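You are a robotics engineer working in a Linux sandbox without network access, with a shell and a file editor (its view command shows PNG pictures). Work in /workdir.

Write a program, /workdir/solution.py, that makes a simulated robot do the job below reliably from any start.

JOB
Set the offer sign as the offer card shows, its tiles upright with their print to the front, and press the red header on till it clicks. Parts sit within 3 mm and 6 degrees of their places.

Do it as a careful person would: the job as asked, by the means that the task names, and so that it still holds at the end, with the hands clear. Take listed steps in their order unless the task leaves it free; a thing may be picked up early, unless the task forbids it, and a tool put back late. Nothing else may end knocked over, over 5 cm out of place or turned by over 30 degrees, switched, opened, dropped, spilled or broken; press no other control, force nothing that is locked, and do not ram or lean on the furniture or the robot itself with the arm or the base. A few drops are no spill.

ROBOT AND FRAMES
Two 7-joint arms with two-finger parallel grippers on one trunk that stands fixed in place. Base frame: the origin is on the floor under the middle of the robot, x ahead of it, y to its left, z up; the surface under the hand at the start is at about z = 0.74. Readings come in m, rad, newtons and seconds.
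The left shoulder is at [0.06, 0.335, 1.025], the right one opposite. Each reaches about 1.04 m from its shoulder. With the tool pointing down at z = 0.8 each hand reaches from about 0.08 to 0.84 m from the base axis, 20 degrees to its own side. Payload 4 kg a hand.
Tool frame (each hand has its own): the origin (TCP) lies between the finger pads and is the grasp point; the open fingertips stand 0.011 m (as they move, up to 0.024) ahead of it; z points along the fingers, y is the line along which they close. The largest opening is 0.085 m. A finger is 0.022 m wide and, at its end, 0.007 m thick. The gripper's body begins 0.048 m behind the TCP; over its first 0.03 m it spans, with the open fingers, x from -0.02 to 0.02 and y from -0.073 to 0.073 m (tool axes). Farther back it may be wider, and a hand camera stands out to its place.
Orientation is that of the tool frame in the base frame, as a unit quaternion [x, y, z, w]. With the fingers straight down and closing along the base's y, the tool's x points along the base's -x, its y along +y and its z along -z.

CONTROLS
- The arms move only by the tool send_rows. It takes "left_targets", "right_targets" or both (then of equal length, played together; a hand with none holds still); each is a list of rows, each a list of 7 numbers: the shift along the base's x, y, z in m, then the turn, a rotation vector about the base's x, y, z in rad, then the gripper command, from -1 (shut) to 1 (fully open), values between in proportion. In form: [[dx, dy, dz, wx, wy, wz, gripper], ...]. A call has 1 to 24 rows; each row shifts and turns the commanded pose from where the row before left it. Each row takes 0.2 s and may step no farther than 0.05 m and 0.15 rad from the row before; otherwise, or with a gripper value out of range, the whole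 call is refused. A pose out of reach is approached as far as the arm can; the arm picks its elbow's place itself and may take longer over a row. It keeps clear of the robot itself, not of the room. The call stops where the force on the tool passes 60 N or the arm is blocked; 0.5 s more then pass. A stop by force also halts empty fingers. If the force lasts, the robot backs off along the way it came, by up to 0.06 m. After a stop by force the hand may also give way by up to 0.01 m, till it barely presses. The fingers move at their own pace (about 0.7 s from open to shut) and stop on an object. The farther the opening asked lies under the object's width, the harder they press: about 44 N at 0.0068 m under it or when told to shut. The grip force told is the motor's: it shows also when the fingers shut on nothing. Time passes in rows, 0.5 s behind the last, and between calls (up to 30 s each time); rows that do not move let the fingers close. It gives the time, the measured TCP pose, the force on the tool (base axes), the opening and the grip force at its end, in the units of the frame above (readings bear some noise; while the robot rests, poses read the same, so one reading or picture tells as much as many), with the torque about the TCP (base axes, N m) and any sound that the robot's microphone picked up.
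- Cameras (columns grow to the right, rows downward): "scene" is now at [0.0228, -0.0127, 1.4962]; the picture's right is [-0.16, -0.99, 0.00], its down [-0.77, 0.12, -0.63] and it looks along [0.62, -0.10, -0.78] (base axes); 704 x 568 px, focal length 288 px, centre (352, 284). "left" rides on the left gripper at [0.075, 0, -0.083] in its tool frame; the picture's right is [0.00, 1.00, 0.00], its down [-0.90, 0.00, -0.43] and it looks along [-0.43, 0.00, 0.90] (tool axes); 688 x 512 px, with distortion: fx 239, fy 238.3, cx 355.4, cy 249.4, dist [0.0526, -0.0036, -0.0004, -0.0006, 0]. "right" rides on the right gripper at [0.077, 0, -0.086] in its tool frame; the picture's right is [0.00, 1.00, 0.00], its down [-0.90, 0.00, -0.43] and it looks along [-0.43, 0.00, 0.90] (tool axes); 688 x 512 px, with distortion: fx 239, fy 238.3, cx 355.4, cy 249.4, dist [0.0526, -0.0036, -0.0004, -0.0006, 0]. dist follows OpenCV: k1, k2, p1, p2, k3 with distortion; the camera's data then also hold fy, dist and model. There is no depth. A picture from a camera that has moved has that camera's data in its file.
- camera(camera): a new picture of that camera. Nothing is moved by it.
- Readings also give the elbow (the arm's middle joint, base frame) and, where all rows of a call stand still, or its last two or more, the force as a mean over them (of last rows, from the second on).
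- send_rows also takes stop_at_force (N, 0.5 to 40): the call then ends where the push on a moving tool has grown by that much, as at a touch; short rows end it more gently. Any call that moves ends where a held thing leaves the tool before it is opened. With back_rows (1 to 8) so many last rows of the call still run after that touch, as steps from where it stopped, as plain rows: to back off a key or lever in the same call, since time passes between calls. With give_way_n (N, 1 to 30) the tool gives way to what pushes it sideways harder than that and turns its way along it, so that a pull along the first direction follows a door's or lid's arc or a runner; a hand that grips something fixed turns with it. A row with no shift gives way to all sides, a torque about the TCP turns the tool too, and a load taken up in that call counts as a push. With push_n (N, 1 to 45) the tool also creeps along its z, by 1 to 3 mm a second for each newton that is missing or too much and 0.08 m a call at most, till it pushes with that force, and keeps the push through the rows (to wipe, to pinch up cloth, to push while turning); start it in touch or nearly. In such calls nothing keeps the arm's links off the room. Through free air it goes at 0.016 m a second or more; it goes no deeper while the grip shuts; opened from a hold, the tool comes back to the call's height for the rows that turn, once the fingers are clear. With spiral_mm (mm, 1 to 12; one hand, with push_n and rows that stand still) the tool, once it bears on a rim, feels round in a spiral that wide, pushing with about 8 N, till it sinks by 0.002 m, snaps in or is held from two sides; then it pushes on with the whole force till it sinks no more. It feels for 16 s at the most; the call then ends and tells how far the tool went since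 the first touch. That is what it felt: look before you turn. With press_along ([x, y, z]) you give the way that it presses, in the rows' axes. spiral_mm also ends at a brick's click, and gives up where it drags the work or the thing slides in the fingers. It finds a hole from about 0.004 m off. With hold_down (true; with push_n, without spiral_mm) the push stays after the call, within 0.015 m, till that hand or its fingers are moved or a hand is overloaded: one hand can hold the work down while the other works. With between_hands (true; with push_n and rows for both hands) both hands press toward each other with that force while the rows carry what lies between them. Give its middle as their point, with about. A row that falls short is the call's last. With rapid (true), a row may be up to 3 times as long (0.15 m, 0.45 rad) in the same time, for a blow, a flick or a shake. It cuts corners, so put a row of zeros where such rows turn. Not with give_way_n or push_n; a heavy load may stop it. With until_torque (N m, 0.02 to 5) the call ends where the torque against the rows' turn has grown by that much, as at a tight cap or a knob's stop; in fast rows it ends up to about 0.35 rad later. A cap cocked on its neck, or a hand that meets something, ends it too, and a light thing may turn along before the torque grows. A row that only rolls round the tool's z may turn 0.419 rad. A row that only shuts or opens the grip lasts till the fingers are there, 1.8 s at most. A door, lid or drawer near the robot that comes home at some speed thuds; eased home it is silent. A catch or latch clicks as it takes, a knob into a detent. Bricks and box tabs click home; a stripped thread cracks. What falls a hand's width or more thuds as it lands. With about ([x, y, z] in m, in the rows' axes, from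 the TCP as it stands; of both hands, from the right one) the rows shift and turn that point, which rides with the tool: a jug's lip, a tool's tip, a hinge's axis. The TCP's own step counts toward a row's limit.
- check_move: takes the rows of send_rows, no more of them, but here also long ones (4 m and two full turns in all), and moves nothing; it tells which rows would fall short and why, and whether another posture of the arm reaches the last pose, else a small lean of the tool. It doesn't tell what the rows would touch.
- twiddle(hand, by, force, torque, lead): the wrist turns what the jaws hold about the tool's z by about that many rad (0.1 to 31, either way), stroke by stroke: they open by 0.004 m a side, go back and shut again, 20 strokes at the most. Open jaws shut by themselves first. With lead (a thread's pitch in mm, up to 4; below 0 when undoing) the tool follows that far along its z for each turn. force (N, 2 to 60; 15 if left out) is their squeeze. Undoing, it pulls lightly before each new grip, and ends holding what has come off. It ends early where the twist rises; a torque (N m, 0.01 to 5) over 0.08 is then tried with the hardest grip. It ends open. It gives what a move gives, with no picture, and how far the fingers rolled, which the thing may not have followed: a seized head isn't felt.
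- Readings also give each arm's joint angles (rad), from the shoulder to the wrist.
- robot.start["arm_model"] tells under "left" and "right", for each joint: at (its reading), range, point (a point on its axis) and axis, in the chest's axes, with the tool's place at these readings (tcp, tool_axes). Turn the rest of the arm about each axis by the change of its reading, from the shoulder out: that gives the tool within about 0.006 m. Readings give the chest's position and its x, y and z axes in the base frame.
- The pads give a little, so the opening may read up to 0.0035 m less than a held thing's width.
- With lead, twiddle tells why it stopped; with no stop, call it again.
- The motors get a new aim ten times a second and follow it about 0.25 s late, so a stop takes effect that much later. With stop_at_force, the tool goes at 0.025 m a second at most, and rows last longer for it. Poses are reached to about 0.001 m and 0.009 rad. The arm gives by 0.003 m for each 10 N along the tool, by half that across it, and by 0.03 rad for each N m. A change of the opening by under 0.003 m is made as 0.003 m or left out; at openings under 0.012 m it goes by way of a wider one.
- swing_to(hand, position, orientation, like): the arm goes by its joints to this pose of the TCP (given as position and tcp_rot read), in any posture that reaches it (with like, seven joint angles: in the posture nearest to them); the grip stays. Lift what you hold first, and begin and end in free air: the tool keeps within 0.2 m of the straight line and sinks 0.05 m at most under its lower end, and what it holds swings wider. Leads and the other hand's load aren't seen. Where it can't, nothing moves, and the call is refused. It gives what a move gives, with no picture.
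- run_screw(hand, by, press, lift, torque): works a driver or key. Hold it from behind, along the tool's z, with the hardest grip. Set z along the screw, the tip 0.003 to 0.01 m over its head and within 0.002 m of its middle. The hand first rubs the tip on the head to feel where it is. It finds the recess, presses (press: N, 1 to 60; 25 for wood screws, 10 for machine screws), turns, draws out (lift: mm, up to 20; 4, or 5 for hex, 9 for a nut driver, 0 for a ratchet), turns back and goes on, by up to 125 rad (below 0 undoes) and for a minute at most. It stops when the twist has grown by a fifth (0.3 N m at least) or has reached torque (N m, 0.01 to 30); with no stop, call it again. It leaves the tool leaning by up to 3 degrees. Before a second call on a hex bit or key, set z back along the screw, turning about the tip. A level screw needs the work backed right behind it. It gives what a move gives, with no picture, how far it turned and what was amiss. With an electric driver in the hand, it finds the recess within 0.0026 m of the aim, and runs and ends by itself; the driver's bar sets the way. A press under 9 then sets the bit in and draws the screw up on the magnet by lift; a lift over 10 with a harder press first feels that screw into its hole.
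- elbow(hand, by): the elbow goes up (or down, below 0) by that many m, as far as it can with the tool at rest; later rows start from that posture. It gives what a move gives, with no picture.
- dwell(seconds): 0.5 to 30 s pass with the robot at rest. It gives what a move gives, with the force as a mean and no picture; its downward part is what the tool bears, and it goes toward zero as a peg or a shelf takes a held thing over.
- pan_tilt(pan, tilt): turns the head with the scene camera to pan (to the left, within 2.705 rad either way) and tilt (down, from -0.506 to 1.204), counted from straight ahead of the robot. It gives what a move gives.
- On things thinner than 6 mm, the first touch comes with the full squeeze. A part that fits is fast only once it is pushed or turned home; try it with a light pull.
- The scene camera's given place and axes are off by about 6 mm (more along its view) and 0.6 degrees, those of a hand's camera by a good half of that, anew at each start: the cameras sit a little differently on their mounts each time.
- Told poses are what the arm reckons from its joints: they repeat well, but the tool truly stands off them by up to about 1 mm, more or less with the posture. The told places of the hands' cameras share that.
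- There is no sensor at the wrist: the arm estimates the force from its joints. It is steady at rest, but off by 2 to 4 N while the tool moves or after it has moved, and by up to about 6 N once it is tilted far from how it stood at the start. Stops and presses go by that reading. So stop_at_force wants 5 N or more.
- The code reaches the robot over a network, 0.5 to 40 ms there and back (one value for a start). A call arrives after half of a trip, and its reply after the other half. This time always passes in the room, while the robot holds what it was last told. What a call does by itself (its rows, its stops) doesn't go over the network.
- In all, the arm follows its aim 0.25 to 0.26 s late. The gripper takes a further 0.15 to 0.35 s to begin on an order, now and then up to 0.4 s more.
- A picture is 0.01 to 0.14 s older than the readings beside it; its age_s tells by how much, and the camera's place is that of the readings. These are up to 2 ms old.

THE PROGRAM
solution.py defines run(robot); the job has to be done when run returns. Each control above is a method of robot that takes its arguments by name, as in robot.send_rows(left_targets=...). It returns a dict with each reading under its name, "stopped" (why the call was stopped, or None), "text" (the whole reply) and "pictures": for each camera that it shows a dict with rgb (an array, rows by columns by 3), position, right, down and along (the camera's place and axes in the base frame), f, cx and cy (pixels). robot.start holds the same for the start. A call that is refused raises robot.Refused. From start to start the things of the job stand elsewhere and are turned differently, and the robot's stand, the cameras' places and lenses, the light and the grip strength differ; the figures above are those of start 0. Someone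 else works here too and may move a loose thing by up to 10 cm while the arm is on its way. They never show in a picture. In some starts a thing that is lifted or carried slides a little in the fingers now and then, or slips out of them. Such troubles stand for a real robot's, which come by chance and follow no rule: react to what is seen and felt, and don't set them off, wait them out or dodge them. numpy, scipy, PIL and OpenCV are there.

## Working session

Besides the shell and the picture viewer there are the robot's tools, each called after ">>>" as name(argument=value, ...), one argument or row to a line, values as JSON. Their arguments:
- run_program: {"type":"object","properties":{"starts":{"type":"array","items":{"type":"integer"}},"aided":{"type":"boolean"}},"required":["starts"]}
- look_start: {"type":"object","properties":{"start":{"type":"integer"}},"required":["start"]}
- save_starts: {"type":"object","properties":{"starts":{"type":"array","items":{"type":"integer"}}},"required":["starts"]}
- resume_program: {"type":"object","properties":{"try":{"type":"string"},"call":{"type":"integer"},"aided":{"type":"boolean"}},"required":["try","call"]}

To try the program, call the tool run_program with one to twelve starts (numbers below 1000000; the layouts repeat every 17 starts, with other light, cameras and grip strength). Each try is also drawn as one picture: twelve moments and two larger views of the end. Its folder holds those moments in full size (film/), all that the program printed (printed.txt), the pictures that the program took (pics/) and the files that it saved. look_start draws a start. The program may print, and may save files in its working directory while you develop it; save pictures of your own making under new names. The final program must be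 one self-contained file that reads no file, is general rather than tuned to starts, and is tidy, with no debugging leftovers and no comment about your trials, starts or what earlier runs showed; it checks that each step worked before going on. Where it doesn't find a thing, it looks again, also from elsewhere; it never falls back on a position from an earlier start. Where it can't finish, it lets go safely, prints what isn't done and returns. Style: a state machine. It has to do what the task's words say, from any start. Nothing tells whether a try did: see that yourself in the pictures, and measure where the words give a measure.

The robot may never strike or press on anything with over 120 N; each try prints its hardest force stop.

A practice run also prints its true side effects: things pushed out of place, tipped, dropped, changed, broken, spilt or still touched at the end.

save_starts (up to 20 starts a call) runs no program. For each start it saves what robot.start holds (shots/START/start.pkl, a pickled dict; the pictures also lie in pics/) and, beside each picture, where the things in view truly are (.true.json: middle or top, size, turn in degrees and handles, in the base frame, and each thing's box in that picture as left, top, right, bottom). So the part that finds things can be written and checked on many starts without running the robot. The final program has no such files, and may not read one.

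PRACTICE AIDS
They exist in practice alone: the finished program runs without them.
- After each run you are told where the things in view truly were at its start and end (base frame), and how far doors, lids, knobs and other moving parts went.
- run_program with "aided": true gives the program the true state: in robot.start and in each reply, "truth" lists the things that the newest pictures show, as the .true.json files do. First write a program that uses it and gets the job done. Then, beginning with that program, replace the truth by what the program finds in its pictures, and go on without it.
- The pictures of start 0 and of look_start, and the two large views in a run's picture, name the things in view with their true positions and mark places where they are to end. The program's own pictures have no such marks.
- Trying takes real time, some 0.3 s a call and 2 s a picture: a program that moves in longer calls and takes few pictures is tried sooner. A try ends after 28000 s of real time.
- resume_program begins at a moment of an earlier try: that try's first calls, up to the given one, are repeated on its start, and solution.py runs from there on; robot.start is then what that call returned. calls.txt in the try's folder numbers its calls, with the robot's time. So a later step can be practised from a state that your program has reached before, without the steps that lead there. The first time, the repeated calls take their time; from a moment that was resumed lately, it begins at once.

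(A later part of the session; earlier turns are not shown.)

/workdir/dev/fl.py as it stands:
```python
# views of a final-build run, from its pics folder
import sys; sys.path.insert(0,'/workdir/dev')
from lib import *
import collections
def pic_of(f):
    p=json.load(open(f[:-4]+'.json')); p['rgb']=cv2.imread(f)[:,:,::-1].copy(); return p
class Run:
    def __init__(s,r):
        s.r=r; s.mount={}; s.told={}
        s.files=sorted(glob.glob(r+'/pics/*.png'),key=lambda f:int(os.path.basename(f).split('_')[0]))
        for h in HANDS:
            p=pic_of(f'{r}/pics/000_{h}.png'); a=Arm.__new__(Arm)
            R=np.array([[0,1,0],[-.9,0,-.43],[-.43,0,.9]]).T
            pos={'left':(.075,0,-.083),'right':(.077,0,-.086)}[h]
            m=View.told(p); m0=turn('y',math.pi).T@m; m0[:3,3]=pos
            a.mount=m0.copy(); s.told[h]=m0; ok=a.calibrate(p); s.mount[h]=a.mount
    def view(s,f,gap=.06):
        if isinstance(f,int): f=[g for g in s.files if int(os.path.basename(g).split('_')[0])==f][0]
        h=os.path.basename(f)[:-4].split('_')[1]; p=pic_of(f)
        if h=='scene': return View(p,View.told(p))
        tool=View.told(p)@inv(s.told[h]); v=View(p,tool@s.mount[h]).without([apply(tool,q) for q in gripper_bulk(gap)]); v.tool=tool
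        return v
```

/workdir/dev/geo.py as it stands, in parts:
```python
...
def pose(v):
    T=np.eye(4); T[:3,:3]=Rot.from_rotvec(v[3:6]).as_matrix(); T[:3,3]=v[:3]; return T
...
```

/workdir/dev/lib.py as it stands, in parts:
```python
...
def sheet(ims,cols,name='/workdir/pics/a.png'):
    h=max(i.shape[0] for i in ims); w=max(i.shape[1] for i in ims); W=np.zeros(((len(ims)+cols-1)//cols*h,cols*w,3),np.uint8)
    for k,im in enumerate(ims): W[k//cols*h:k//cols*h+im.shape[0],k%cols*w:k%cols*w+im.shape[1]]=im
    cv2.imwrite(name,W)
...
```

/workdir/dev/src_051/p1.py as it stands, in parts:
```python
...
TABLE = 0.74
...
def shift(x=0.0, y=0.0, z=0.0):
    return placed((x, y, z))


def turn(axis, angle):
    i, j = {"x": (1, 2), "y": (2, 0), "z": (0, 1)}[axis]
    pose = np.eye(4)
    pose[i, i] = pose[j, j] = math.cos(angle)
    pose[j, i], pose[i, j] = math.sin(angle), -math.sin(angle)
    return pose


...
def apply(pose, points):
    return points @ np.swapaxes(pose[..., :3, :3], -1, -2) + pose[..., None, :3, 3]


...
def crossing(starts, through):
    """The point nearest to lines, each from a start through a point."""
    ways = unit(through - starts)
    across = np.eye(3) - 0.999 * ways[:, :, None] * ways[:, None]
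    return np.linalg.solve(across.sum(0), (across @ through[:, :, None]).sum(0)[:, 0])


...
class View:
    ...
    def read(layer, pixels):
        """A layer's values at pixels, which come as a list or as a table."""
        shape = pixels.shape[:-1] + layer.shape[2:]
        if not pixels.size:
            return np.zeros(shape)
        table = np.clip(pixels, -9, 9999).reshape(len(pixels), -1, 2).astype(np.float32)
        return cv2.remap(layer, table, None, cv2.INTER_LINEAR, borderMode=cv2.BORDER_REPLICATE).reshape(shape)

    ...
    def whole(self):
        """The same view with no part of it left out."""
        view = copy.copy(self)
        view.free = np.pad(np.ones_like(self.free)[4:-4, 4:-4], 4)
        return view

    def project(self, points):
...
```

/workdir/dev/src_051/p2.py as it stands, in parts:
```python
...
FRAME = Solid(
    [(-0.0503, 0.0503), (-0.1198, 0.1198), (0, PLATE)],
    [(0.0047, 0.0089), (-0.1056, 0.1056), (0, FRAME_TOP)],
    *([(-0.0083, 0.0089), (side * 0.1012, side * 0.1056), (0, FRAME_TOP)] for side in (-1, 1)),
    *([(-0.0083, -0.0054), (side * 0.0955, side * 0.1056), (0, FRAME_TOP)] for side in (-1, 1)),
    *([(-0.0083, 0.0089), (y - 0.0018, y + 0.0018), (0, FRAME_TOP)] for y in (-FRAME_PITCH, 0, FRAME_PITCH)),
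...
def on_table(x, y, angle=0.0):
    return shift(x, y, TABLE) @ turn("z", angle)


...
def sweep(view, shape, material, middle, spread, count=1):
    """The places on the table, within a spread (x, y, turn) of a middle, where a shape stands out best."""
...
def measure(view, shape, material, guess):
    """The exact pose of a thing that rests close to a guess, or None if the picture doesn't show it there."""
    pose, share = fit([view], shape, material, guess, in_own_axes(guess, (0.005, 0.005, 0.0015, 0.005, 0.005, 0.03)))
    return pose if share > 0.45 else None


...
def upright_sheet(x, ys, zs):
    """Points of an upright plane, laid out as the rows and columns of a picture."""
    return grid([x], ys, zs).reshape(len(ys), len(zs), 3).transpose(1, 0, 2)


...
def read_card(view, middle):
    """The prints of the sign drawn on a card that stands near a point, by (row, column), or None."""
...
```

```bash
cd /workdir && sed -n 520,796p src/p4.py
```

```text
    def stray_spots(self):
        """Where pictures show something like the wanted tile: before and beside the frame, behind it, beyond the stand."""
        side = self.sources[self.open_places[0]][0]
        for hand, middle in ((side, self.frame @ shift(-0.1, 0.12 * SIDES[side])), (OTHER[side], self.frame)):
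            for view in self.lookouts(hand, middle):
                self.spot_header(view)
                yield from self.stray_tiles(view, self.frame @ shift(-0.17), (0.27, 0.48))
        for view in self.close_looks(self.frame @ shift(0.12)):
            yield from self.stray_tiles(view, self.frame @ shift(0.12, -0.14), (0.13, 0.29))
        for view in self.close_looks(self.frame @ shift(-0.1, 0.43 * SIDES[side])):
            yield from self.stray_tiles(view, self.frame @ shift(-0.1, 0.52 * SIDES[side]), (0.32, 0.1))

    def likely_spots(self):
        """Where the wanted tile may be: where it was left, then each spot that shows something like it."""
        if self.dropped is not None:
            yield self.dropped
        passed = []
        for spot in self.stray_spots():
            if all(apart(spot, other)[0] > 0.03 for other in passed):
                passed.append(spot)
                yield spot

    def find_dropped_tile(self):
        return next(filter(None, map(self.inspect, self.likely_spots())), self.find_stand)

    def close_looks(self, spot):
        """Pictures of a spot from several sides, as a tile's face may glare in some."""
        arm = self.use(self.nearest_hand(spot))
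        for back, aside in ((0.1, 0.1), (0.1, -0.1), (0, 0), (0.16, 0), (0, 0.16), (0, -0.16)):
            x, y = min(spot[0, 3] - back, self.frame[0, 3] + 0.05), spot[1, 3] + aside * SIDES[arm.hand]
            tool = arm.vantage(np.array([x, y, CLEAR_HEIGHT + 0.08]), spot[:3, 3] + grid((-0.05, 0.05), (-0.05, 0.05), [0]))
            if tool is not None:
                self.use(arm.hand).travel(tool)
                yield arm.look()

    def inspect(self, spot):
        """The state that deals with the wanted tile if that may be what rests at a spot, else None."""
        wanted, views, spots = self.card[self.open_places[0]], [], []
        for count, view in enumerate(self.close_looks(spot), 1):
            near = min(self.stray_tiles(view, spot, (0.12, 0.12)), key=lambda near: apart(near, spot)[0], default=None)
            if near is not None and apart(near, spot)[0] < 0.04:
                behind = view.pose[0, 3] < self.frame[0, 3] < near[0, 3]
                views.append(view.without([self.uprights()] * int(behind)))
                spots.append(near)
            if len(views) == 4 or count - len(views) == 4:
                break
        if len(views) < 2:
            return None
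        shape, tile, share = measure_loose_tile(views, spots, wanted.colour, self.settled)
        if (apply(tile, TILE.points)[:, 2].min() < TABLE - 0.01
                or any(apart(tile, other)[0] < 0.014 for other in self.standing_tiles())):
            return None
        likeness = [read_tile(view, tile).likeness(wanted) for view in views if shape is MARKED_TILE and facing(view, tile) > 0.6]
        if max(likeness, default=0) < 0.9 and not has_colour(views, tile, wanted.colour):
            return None
        if share > 0.6 and likeness and max(likeness) < 0.87 - 0.02 * self.attempt(self.find_dropped_tile):
            return None
        self.dropped, self.dropped_shape, self.dropped_read = tile, shape, bool(likeness)
        return self.pick_dropped_tile if share > 0.6 else self.drag_tile

    def tile_plans(self, tile):
        """The ways to take up a tile that rests at a pose: (cost, hand, grip, the state that follows)."""
        above, face = raised(self.mouth(self.frame, self.open_places[0][1]), 0.04), turn("y", -math.pi / 2)
        for hand, arm in self.arms.items():
            if self.dropped_read:
                grip = low_grip(TILE, face @ shift(0.014))
                cost = arm.effort(lifted(tile @ grip), tile @ grip) + arm.effort(withdrawn(above @ grip), above @ grip)
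                yield cost, hand, grip, self.carry_tile
            for back, angle in itertools.product((0, math.pi), QUARTERS):
                axes = turn("z", back) @ turn("x", angle)
                grips = [(1 + abs(tilt) / 50, axes @ tile_grip(tilt)) for tilt in (0, 25, -25, 45)]
                grips += [(abs(tilt) / 20 + 800 * lift + 50 * abs(along),
                           low_grip(TILE, axes @ face @ shift(along, 0, lift), tilt))
                          for tilt in (0, 20, -20, 38, -38, 60, -60)
                          for lift, along in ((0, 0), (0, -0.01), (0, 0.01), (0.0015, 0), (0.003, 0))]
                for awkward, grip in grips:
                    if (tile @ grip)[2, 2] < -0.45:
                        cost = awkward + arm.effort(lifted(tile @ grip), tile @ grip)
                        if back and not awkward:
                            yield cost, hand, grip, self.turn_tile
                        else:
                            yield cost + 3 + (grip[0, 2] < -0.5), hand, grip, self.shift_tile

    def pick_dropped_tile(self):
        tile = self.dropped
        for _, hand, grip, onward in self.ranked(self.tile_plans(tile)):
            if self.fits(TILE, tile, grip):
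                if self.grasp(hand, self.dropped_shape, tile, grip):
                    self.dropped = None
                    return onward
                return self.drag_tile if self.attempt(self.pick_dropped_tile) % 2 else self.find_dropped_tile
        return self.drag_tile

    def drag_tile(self):
        self.dropped = self.drag(TILE, self.dropped, 0.014 * np.array(NUDGES[:5]))
        return self.find_dropped_tile

    def shift_tile(self):
        self.put_down(self.arm)
        return self.find_dropped_tile

    def turn_tile(self):
        """The other hand takes a tile that lay on its face from the front, by the other two edges."""
        across = turn("x", math.pi / 2 * (abs(self.held[1, 1]) > 0.5))
        self.hand_over(across @ shift(TILE_SIZE[0] / 2 + 0.006) @ leaning(90) @ shift(z=-fingertips(TILE_SIZE[1])))
        return self.shift_tile

    # ------------------------------------------------------------ states: the header

    def seat(self, frame):
        """The header's pose when it is home on the frame."""
        return levelled(frame @ shift(-0.0003, 0, FRAME_TOP + HEADER_SIZE[2] / 2 - HEADER_SKIRT))

    def find_header(self):
        middle = self.frame @ shift(-0.15)
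        middle = next(iter(find_bars(self.scene(), middle, (0.35, 0.6))), middle)
        bars = []
        for view in self.lookouts(self.nearest_hand(middle), middle):
            for bar in find_bars(view, middle, (0.35, 0.5)):
                header = measure_header(view, bar, self.settled)
                self.header = None if header is None else self.read_header(header)
                if self.header is not None:
                    return self.pick_header
                bars.append(bar if header is None else header)
        if len(bars) > 1 and apart(bars[-1], bars[-2])[0] < 0.03:
            self.header = bars[-1]
            return self.drag_header
        self.robot.pan_tilt(pan=0, tilt=0.85 + 0.1 * (self.attempt(self.find_header) % 3))
        return self.find_header

    def read_header(self, header):
        """The header's pose with its top told from its open side, by looks from either side; or None."""
        arm, flat = self.arm, righted(header)
        for eye in sorted(apply(flat, grid((-0.15, 0.15), (0, 0.08), [0.2])), key=lambda eye: eye[0]):
            tool = arm.vantage(eye, apply(flat, grid([0], (-0.12, 0.12), [0])))
            if tool is not None and self.clearance(tool, arm.opening) > 0.02 and tool[2, 3] > TABLE + 0.08:
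                arm.travel(tool)
                view = arm.look()
                pose = measure(view, HEADER, "red", header)
                pose = None if pose is None else orient_header(view, pose)
                if pose is not None:
                    return pose
        return None

    def header_plans(self):
        """The ways to get the header onto the frame: (cost, its pose, hand, grip, the other hand's grip or None)."""
        above, found = raised(self.seat(self.frame), 0.02), self.settled(HEADER, self.header)
        for hand, tilt in itertools.product(HANDS, (20, 30, 40, 50)):
            arm, other, side = self.arms[hand], self.arms[OTHER[hand]], SIDES[hand]
            for header in (found, found @ turn("z", math.pi)):
                if header[2, 2] > 0.9:
                    for along in (0, 0.025, -0.025):
                        grip = header_grip(side, tilt, along)
                        cost = arm.effort(*np.array([header, raised(header, 0.22)]) @ grip) + arm.effort(above @ grip)
                        yield cost + tilt / 50 + 10 * abs(along), header, hand, grip, None
                elif tilt > 20:
                    final = header_grip(side, tilt, 0.03)
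                    axes = inv(header) @ righted(header) @ shift(y=-0.025 * side) @ turn("z", -side * math.pi / 2)
                    grip = low_grip(HEADER, axes)
                    cost = other.effort(*np.array([header, raised(header, 0.22)]) @ grip) + arm.effort(above @ final)
                    yield cost + tilt / 50, header, OTHER[hand], grip, final

    def pick_header(self):
        for _, header, hand, grip, self.final_grip in self.ranked(self.header_plans()):
            if self.fits(HEADER, header, grip):
                if not self.grasp(hand, HEADER, header, grip):
                    return self.find_header
                return self.set_header if self.final_grip is None else self.turn_header
        return self.drag_header

    def drag_header(self):
        self.drag(HEADER, self.header, grid([0], (0, 0.05, -0.05)))
        return self.find_header

    def turn_header(self):
        above = raised(self.seat(self.frame), 0.02)
        self.hand_over(self.final_grip, above @ self.final_grip)
        self.arm.travel(self.hover() @ inv(self.held), above @ inv(self.held))
        return self.set_header

    def hover(self):
        """Where the header is held for a look at it and the frame together."""
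        return self.seat(self.frame) @ shift(-0.1, 0, HEADER_SKIRT + 0.02)

    def set_header(self):
        arm = self.arm
        arm.carry(self.hover() @ inv(self.held), self.seat(self.frame) @ inv(self.held))
        view = arm.look()
        self.check_held(view)
        seat = self.seat(self.seen_frame(view)[0])
        arm.go(self.hover() @ inv(self.held))
        arm.clicked = self.pressed = False
        for count, nudge in enumerate(NUDGES[:1] + NUDGES):
            arm.go(raised(seat, HEADER_SKIRT + 0.02) @ inv(self.held), pace=0.02)
            self.check_held(arm.look())
            seated = seat @ shift(*0.0015 * np.array(nudge)) @ inv(self.held)
            arm.go(raised(seated, HEADER_SKIRT + 0.02), raised(seated, HEADER_SKIRT + 0.004), pace=0.01)
            arm.move(raised(seated, -0.004), pace=0.003, stop_at_force=10)
            if not arm.holds() or arm.tool[2, 3] - seated[2, 3] < 0.003 + 0.0005 * min(count, 4):
                arm.release()
                arm.go(raised(arm.aim, 0.05))
                return self.check_header
        raise Hindered("the header doesn't go onto the frame")

    def check_header(self):
        view = self.view_front()
        seat = self.seat(self.seen_frame(view)[0])
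        start = hunt([view], HEADER, "red", raised(seat, 0.004), (0.008, 0.03, 0.006, 0.04, 0, 0.05))
        header, share = fit([view], HEADER, "red", start, (0.003, 0.005, 0.003, 0.03, 0.02, 0.03))
        if share < 0.5:
            return self.find_header
        ends = grid([0], (-0.1, 0.1), [0])
        misses = apply(inv(seat) @ header, ends) - ends
        if np.abs(misses[:, :2]).max() > 0.005 or misses[:, 2].max() > 0.003:
            self.header, self.pressed = header, False
            return self.pick_header
        return None if self.pressed else self.press_header

    def press_header(self):
        arm = self.arm
        touch = self.seat(self.frame) @ shift(0.009, 0, HEADER_SIZE[2] / 2 + 0.006) @ leaning(33) @ shift(z=-fingertips(0))
        arm.opening = 0
        arm.travel(raised(touch, 0.02))
        arm.move(raised(touch, -0.006), pace=0.004, stop_at_force=8)
        for _ in range(16):
            if arm.clicked or np.linalg.norm(arm["force"]) > 51 or touch[2, 3] - arm.tool[2, 3] > 0.008:
                break
            arm.push(0.003)
        self.pressed = arm.clicked or (np.linalg.norm(arm["force"]) > 48 and self.attempt(self.press_header) > 0)
        arm.move(raised(touch, 0.03), pace=0.01)
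        arm.grip(FULL_GAP)
        return self.check_header

    # ------------------------------------------------------------ the machine

    def attempt(self, state):
        """How often the job has been in a state before, since the last tile went in."""
        return self.visits[state.__name__, len(self.open_places)] - 1

    def step(self, state):
        self.visits[state.__name__, len(self.open_places)] += 1
        if self.attempt(state) > 9:
            raise Unfinished(f"the step '{state.__name__}' keeps failing")
        try:
            return state()
        except Hindered:
            return self.recover

    def recover(self):
        """Frees the hands and takes the job up again where it stands."""
        self.free_hands()
        if not self.sources:
            return self.survey
        return self.check_tile if self.open_places else self.check_header

    def free_hands(self):
        for arm in sorted(self.arms.values(), key=Arm.holds):
            self.put_down(arm)
            self.park(arm)

    def run(self):
        state = self.calibrate
        try:
            while state:
                state = self.step(state)
            print("The sign is set and the header is on.")
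        except (Unfinished, self.robot.Refused) as trouble:
            missing = f"{len(self.open_places)} of the tiles and the header" if self.open_places else "the header"
            print(f"Not done: {missing} couldn't be set ({trouble}).")
        for _ in range(3):
            with contextlib.suppress(Hindered, self.robot.Refused):
                self.free_hands()
                break


def run(robot):
    Job(robot).run()
```

```bash
cd /workdir && python3 - <<'E'
import sys; sys.path.insert(0,'dev')
from fl import *
ims=[];sc=[]
for r in sorted(glob.glob('runs/05[12]_start*')):
    fs=sorted(glob.glob(r+'/pics/*.png'),key=lambda f:int(os.path.basename(f).split('_')[0]))
    print(r,[os.path.basename(f)[:-4] for f in fs[3:10]])
    im=cv2.resize(cv2.imread(fs[5]),(344,256)); cv2.putText(im,r[-3:]+' '+os.path.basename(fs[5]),(5,250),0,.5,(0,255,255),1); ims.append(im)
    im=cv2.resize(cv2.imread(fs[3])[60:400,60:520],(344,256)); cv2.putText(im,r[-3:]+' '+os.path.basename(fs[3]),(5,250),0,.5,(0,255,255),1); sc.append(im)
sheet(ims,4); sheet(sc,4,'pics/b.png')
E
```

```text
runs/051_start401 ['007_scene', '011_right', '018_left', '023_left', '027_left', '034_right', '038_right']
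runs/051_start402 ['007_scene', '011_right', '018_left', '023_left', '027_left', '035_right', '039_right']
runs/051_start403 ['007_scene', '011_left', '017_left', '022_left', '026_left', '034_right', '038_right']
runs/051_start404 ['007_scene', '011_right', '018_left', '023_left', '027_left', '035_right', '039_right']
runs/051_start405 ['007_scene', '011_right', '018_left', '023_left', '027_left', '035_right', '039_right']
runs/051_start406 ['007_scene', '011_right', '019_left', '024_left', '029_left', '037_right', '042_right']
runs/052_start407 ['007_scene', '011_right', '018_left', '023_left', '027_left', '035_right', '039_right']
runs/052_start408 ['007_scene', '011_right', '018_left', '023_left', '027_left', '034_right', '038_right']
runs/052_start409 ['007_scene', '011_right', '018_left', '023_left', '027_left', '036_right', '040_right']
runs/052_start410 ['007_scene', '011_right', '019_left', '024_left', '028_left', '035_right', '039_right']
runs/052_start411 ['007_scene', '011_right', '018_left', '023_left', '028_left', '036_right', '044_left']
runs/052_start412 ['007_scene', '011_right', '018_left', '023_left', '027_left', '035_right', '039_right']
runs/052_start413 ['007_scene', '011_right', '019_left', '024_left', '028_left', '037_right', '042_right']
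runs/052_start414 ['007_scene', '011_left', '017_left', '022_left', '026_left', '034_right', '039_right']
runs/052_start415 ['007_scene', '011_right', '019_left', '024_left', '028_left', '036_right', '040_right']
runs/052_start416 ['007_scene', '011_right', '018_left', '023_left', '027_left', '034_right', '038_right']
runs/052_start417 ['007_scene', '011_right', '019_left', '024_left', '028_left', '036_right', '040_right']
```

View /workdir/pics/a.png

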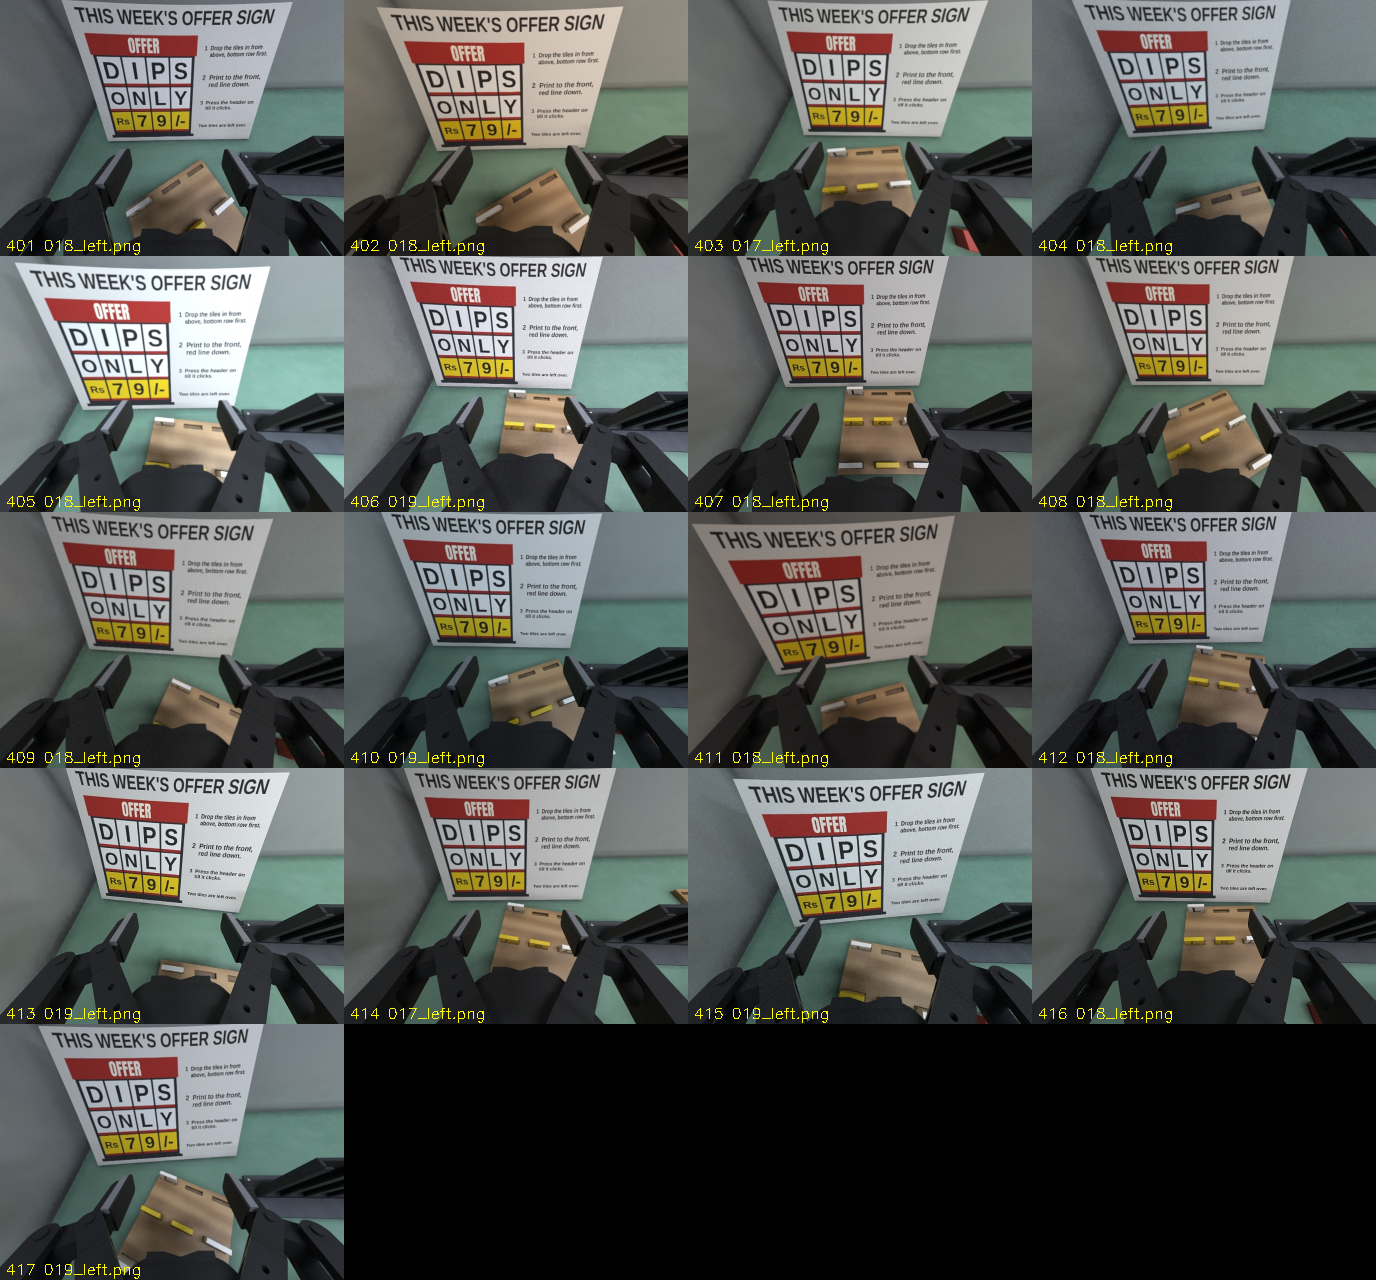

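View /workdir/pics/b.png

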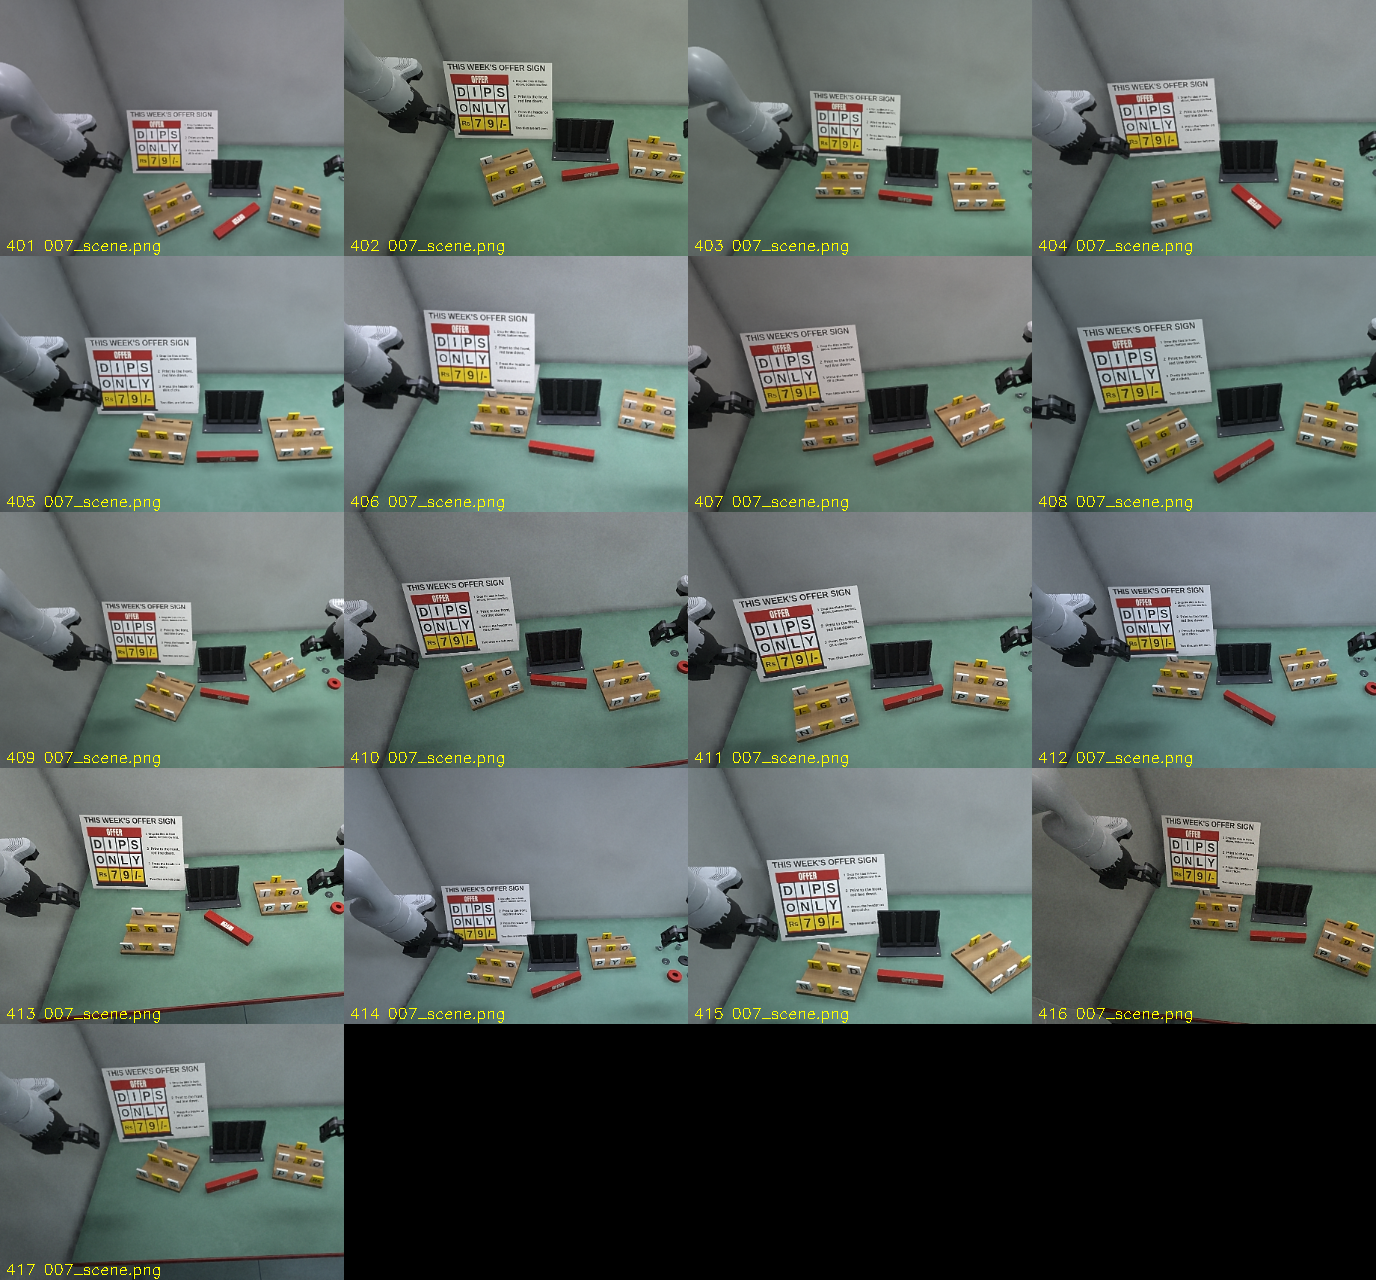

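```bash
cd /workdir && cat > dev/c1.py <<'E'
import sys; sys.path.insert(0,'dev')
from fl import *
import lib
# card pose: triangulate the cell centres from scene picture and hand picture
def cells_px(view,middle):
    got={}
    orig=lib.read_cells
    def spy(cells,colours,yellow):
        p=orig(cells,colours,yellow)
        if p:
            cs=sorted(cells,key=lambda c:-c[0][1]); cs=[c for r in range(3) for c in sorted(cs[r*4:r*4+4],key=lambda c:c[0][0])]
            got['c']=np.array([c[0] for c in cs])
        return p
    lib.read_cells=spy; p=lib.read_card(view,middle); lib.read_cells=orig
    if not p: return None
    x,y,z=middle-view.pose[:3,3]
    sh=shift(*middle)@turn('z',math.atan2(y,x))@turn('y',math.atan2(-z,math.hypot(x,y)))
    c=got['c']; return apply(sh,np.c_[np.zeros(12),0.4-c[:,0]*.001,0.3-c[:,1]*.001])
for r in sorted(glob.glob('runs/05[12]_start*')):
    R=Run(r); sv=R.view(R.files[3]); hv=R.view(R.files[5],.085).whole()
    fr=sweep(sv,FRAME,'dark',on_table(.7,0),(0.22,0.33,0.4))[0]
    mid=np.array([fr[0,3]+.22,fr[1,3]+.3,TABLE+.13])
    a=cells_px(sv,mid); b=cells_px(hv,mid)
    s=f'{r[-3:]} frame {fr[:2,3].round(3)} scene {a is not None} hand {b is not None}'
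    if a is not None and b is not None:
        P=np.array([crossing(np.array([sv.pose[:3,3],hv.pose[:3,3]]),np.array([p,q])) for p,q in zip(a,b)])
        L=np.array(list(itertools.product(range(3),range(4))),float)-(1,1.5)
        A=np.linalg.lstsq(np.c_[np.ones(12),L],P,rcond=None)[0]
        s+=f' mid-frame {(A[0]-[*fr[:2,3],TABLE]).round(3)} up {A[1].round(4)} right {A[2].round(4)}'
    print(s,flush=True)
E
python3 dev/c1.py
```

```text
401 frame [ 0.672 -0.05 ] scene True hand True mid-frame [0.141 0.367 0.123] up [0.0346 0.0035 0.0511] right [-0.0212 -0.0612  0.0185]
402 frame [ 0.668 -0.052] scene True hand True mid-frame [0.127 0.407 0.118] up [0.0444 0.0071 0.0436] right [-0.0047 -0.055   0.0046]
403 frame [0.714 0.043] scene True hand True mid-frame [0.165 0.354 0.12 ] up [ 0.0164 -0.0067  0.0648] right [-0.0028 -0.0527  0.0028]
404 frame [ 0.673 -0.001] scene True hand True mid-frame [0.163 0.41  0.121] up [0.0364 0.0058 0.0495] right [-0.0122 -0.0599  0.0127]
405 frame [ 0.667 -0.058] scene True hand True mid-frame [0.116 0.423 0.119] up [0.0424 0.0048 0.044 ] right [ 0.0085 -0.048  -0.0064]
406 frame [ 0.726 -0.011] scene True hand True mid-frame [0.174 0.421 0.13 ] up [0.0654 0.0143 0.0291] right [ 0.0083 -0.0467 -0.0077]
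407 frame [ 0.664 -0.067] scene True hand True mid-frame [0.19  0.414 0.111] up [ 0.018  -0.0062  0.0651] right [ 0.0294 -0.0399 -0.0226]
408 frame [ 0.662 -0.103] scene True hand True mid-frame [0.198 0.414 0.118] up [0.0423 0.0043 0.0465] right [-0.0181 -0.0596  0.0138]
409 frame [ 0.679 -0.055] scene True hand True mid-frame [0.142 0.416 0.125] up [0.0545 0.0085 0.0346] right [-0.0022 -0.0505 -0.0012]
410 frame [ 0.708 -0.067] scene True hand True mid-frame [0.188 0.439 0.099] up [-0.0093 -0.0198  0.0865] right [ 0.0155 -0.046  -0.0137]
411 frame [ 0.666 -0.042] scene True hand True mid-frame [0.117 0.416 0.103] up [0.0367 0.0099 0.052 ] right [-0.0182 -0.0667  0.0226]
412 frame [ 0.661 -0.002] scene True hand True mid-frame [0.184 0.415 0.123] up [0.0328 0.0016 0.052 ] right [-0.0176 -0.061   0.0138]
413 frame [ 0.751 -0.052] scene True hand True mid-frame [0.199 0.399 0.096] up [-0.0079 -0.0192  0.0845] right [-0.0122 -0.0561  0.0046]
414 frame [0.673 0.023] scene True hand True mid-frame [0.205 0.414 0.096] up [0.0535 0.0107 0.0411] right [ 0.0269 -0.0409 -0.0226]
415 frame [ 0.709 -0.019] scene True hand True mid-frame [0.145 0.378 0.089] up [0.0405 0.0047 0.0528] right [ 0.0111 -0.0526 -0.0052]
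416 frame [ 0.675 -0.057] scene True hand True mid-frame [0.169 0.393 0.128] up [0.0631 0.0118 0.0299] right [-0.    -0.051 -0.002]
417 frame [ 0.713 -0.109] scene True hand True mid-frame [0.172 0.408 0.107] up [ 0.0233 -0.0012  0.0618] right [ 0.0061 -0.052  -0.0025]
```

```bash
cd /workdir && cat > dev/c2.py <<'E'
import sys; sys.path.insert(0,'dev')
exec(open('dev/c1.py').read().split('for r in sorted')[0])
from scipy.optimize import least_squares
D=[]
for r in sorted(glob.glob('runs/05[12]_start*')):
    R=Run(r); sv=R.view(R.files[3]); hv=R.view(R.files[5],.085).whole()
    fr=sweep(sv,FRAME,'dark',on_table(.7,0),(0.22,0.33,0.4))[0]
    fv=R.view(R.files[4],.085); g=sweep(fv,FRAME,'dark',fr,(.045,.045,.13)); fr=measure(fv,FRAME,'dark',g[0])
    mid=np.array([fr[0,3]+.22,fr[1,3]+.3,TABLE+.13])
    D.append((r[-3:],fr,sv,hv,sv.project(cells_px(sv,mid)),hv.project(cells_px(hv,mid))))
L=np.array(list(itertools.product(range(3),range(4))),float)-(0,1.5)
def pose(g,p): return on_table(*p)@shift(z=g[3])@turn('y',g[2])
def pts(g,p): return apply(pose(g,p),np.c_[np.zeros(12),-L[:,1]*g[0],L[:,0]*g[1]])
def res(x):
    return np.concatenate([np.r_[.3*(d[2].project(pts(x,x[4+3*k:7+3*k]))-d[4]).ravel(),(d[3].project(pts(x,x[4+3*k:7+3*k]))-d[5]).ravel()] for k,d in enumerate(D)])
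x0=np.r_[.055,.06,.6,.06,np.concatenate([[d[1][0,3]+.13,d[1][1,3]+.41,0] for d in D])]
s=least_squares(res,x0); x=s.x; print(x[:4],np.std(s.fun))
for k,d in enumerate(D): print(d[0],d[1][:2,3].round(3),(x[4+3*k:6+3*k]-d[1][:2,3]).round(3),round(math.degrees(x[6+3*k]),1))
pickle.dump((x,[(d[0],d[1]) for d in D]),open('dev/cards.pkl','wb'))
ims=[]
for k in (0,10,12,6):
    d=D[k]; P=pose(x,x[4+3*k:7+3*k])
    q=d[3].project(apply(P,upright_sheet(0,np.arange(.25,-.45,-.001),np.arange(.35,-.12,-.001)))); im=d[3].read(d[3].image,q)[:,:,::-1].astype(np.uint8).copy()
    for i in range(0,700,50): cv2.line(im,(i,0),(i,470),(255,0,255) if i==250 else (255,255,0),1)
    for i in range(0,470,50): cv2.line(im,(0,i),(700,i),(255,0,255) if i==350 else (255,255,0),1)
    ims.append(im)
sheet(ims,2)
E
python3 dev/c2.py
```

```text
[0.0535 0.064  0.5257 0.0574] 0.5670209560633492
401 [ 0.671 -0.06 ] [0.12  0.369] 1.3
402 [ 0.671 -0.058] [0.091 0.41 ] 1.4
403 [0.721 0.04 ] [0.141 0.358] -1.0
404 [ 0.671 -0.011] [0.141 0.415] 4.1
405 [ 0.672 -0.06 ] [0.081 0.43 ] 0.7
406 [ 0.72  -0.008] [0.157 0.428] -1.7
407 [ 0.668 -0.062] [0.157 0.42 ] 0.7
408 [ 0.67 -0.11] [0.161 0.417] -0.3
409 [ 0.669 -0.061] [0.125 0.429] -4.6
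410 [ 0.72  -0.058] [0.143 0.435] -1.3
411 [ 0.67  -0.058] [0.073 0.41 ] 7.1
412 [ 0.67 -0.01] [0.156 0.421] 0.6
413 [ 0.772 -0.059] [0.142 0.403] -6.5
414 [0.668 0.041] [0.15  0.397] 0.3
415 [ 0.721 -0.008] [0.08 0.36] 5.4
416 [ 0.67  -0.057] [0.148 0.399] -1.5
417 [ 0.72 -0.11] [0.131 0.407] 3.7
```

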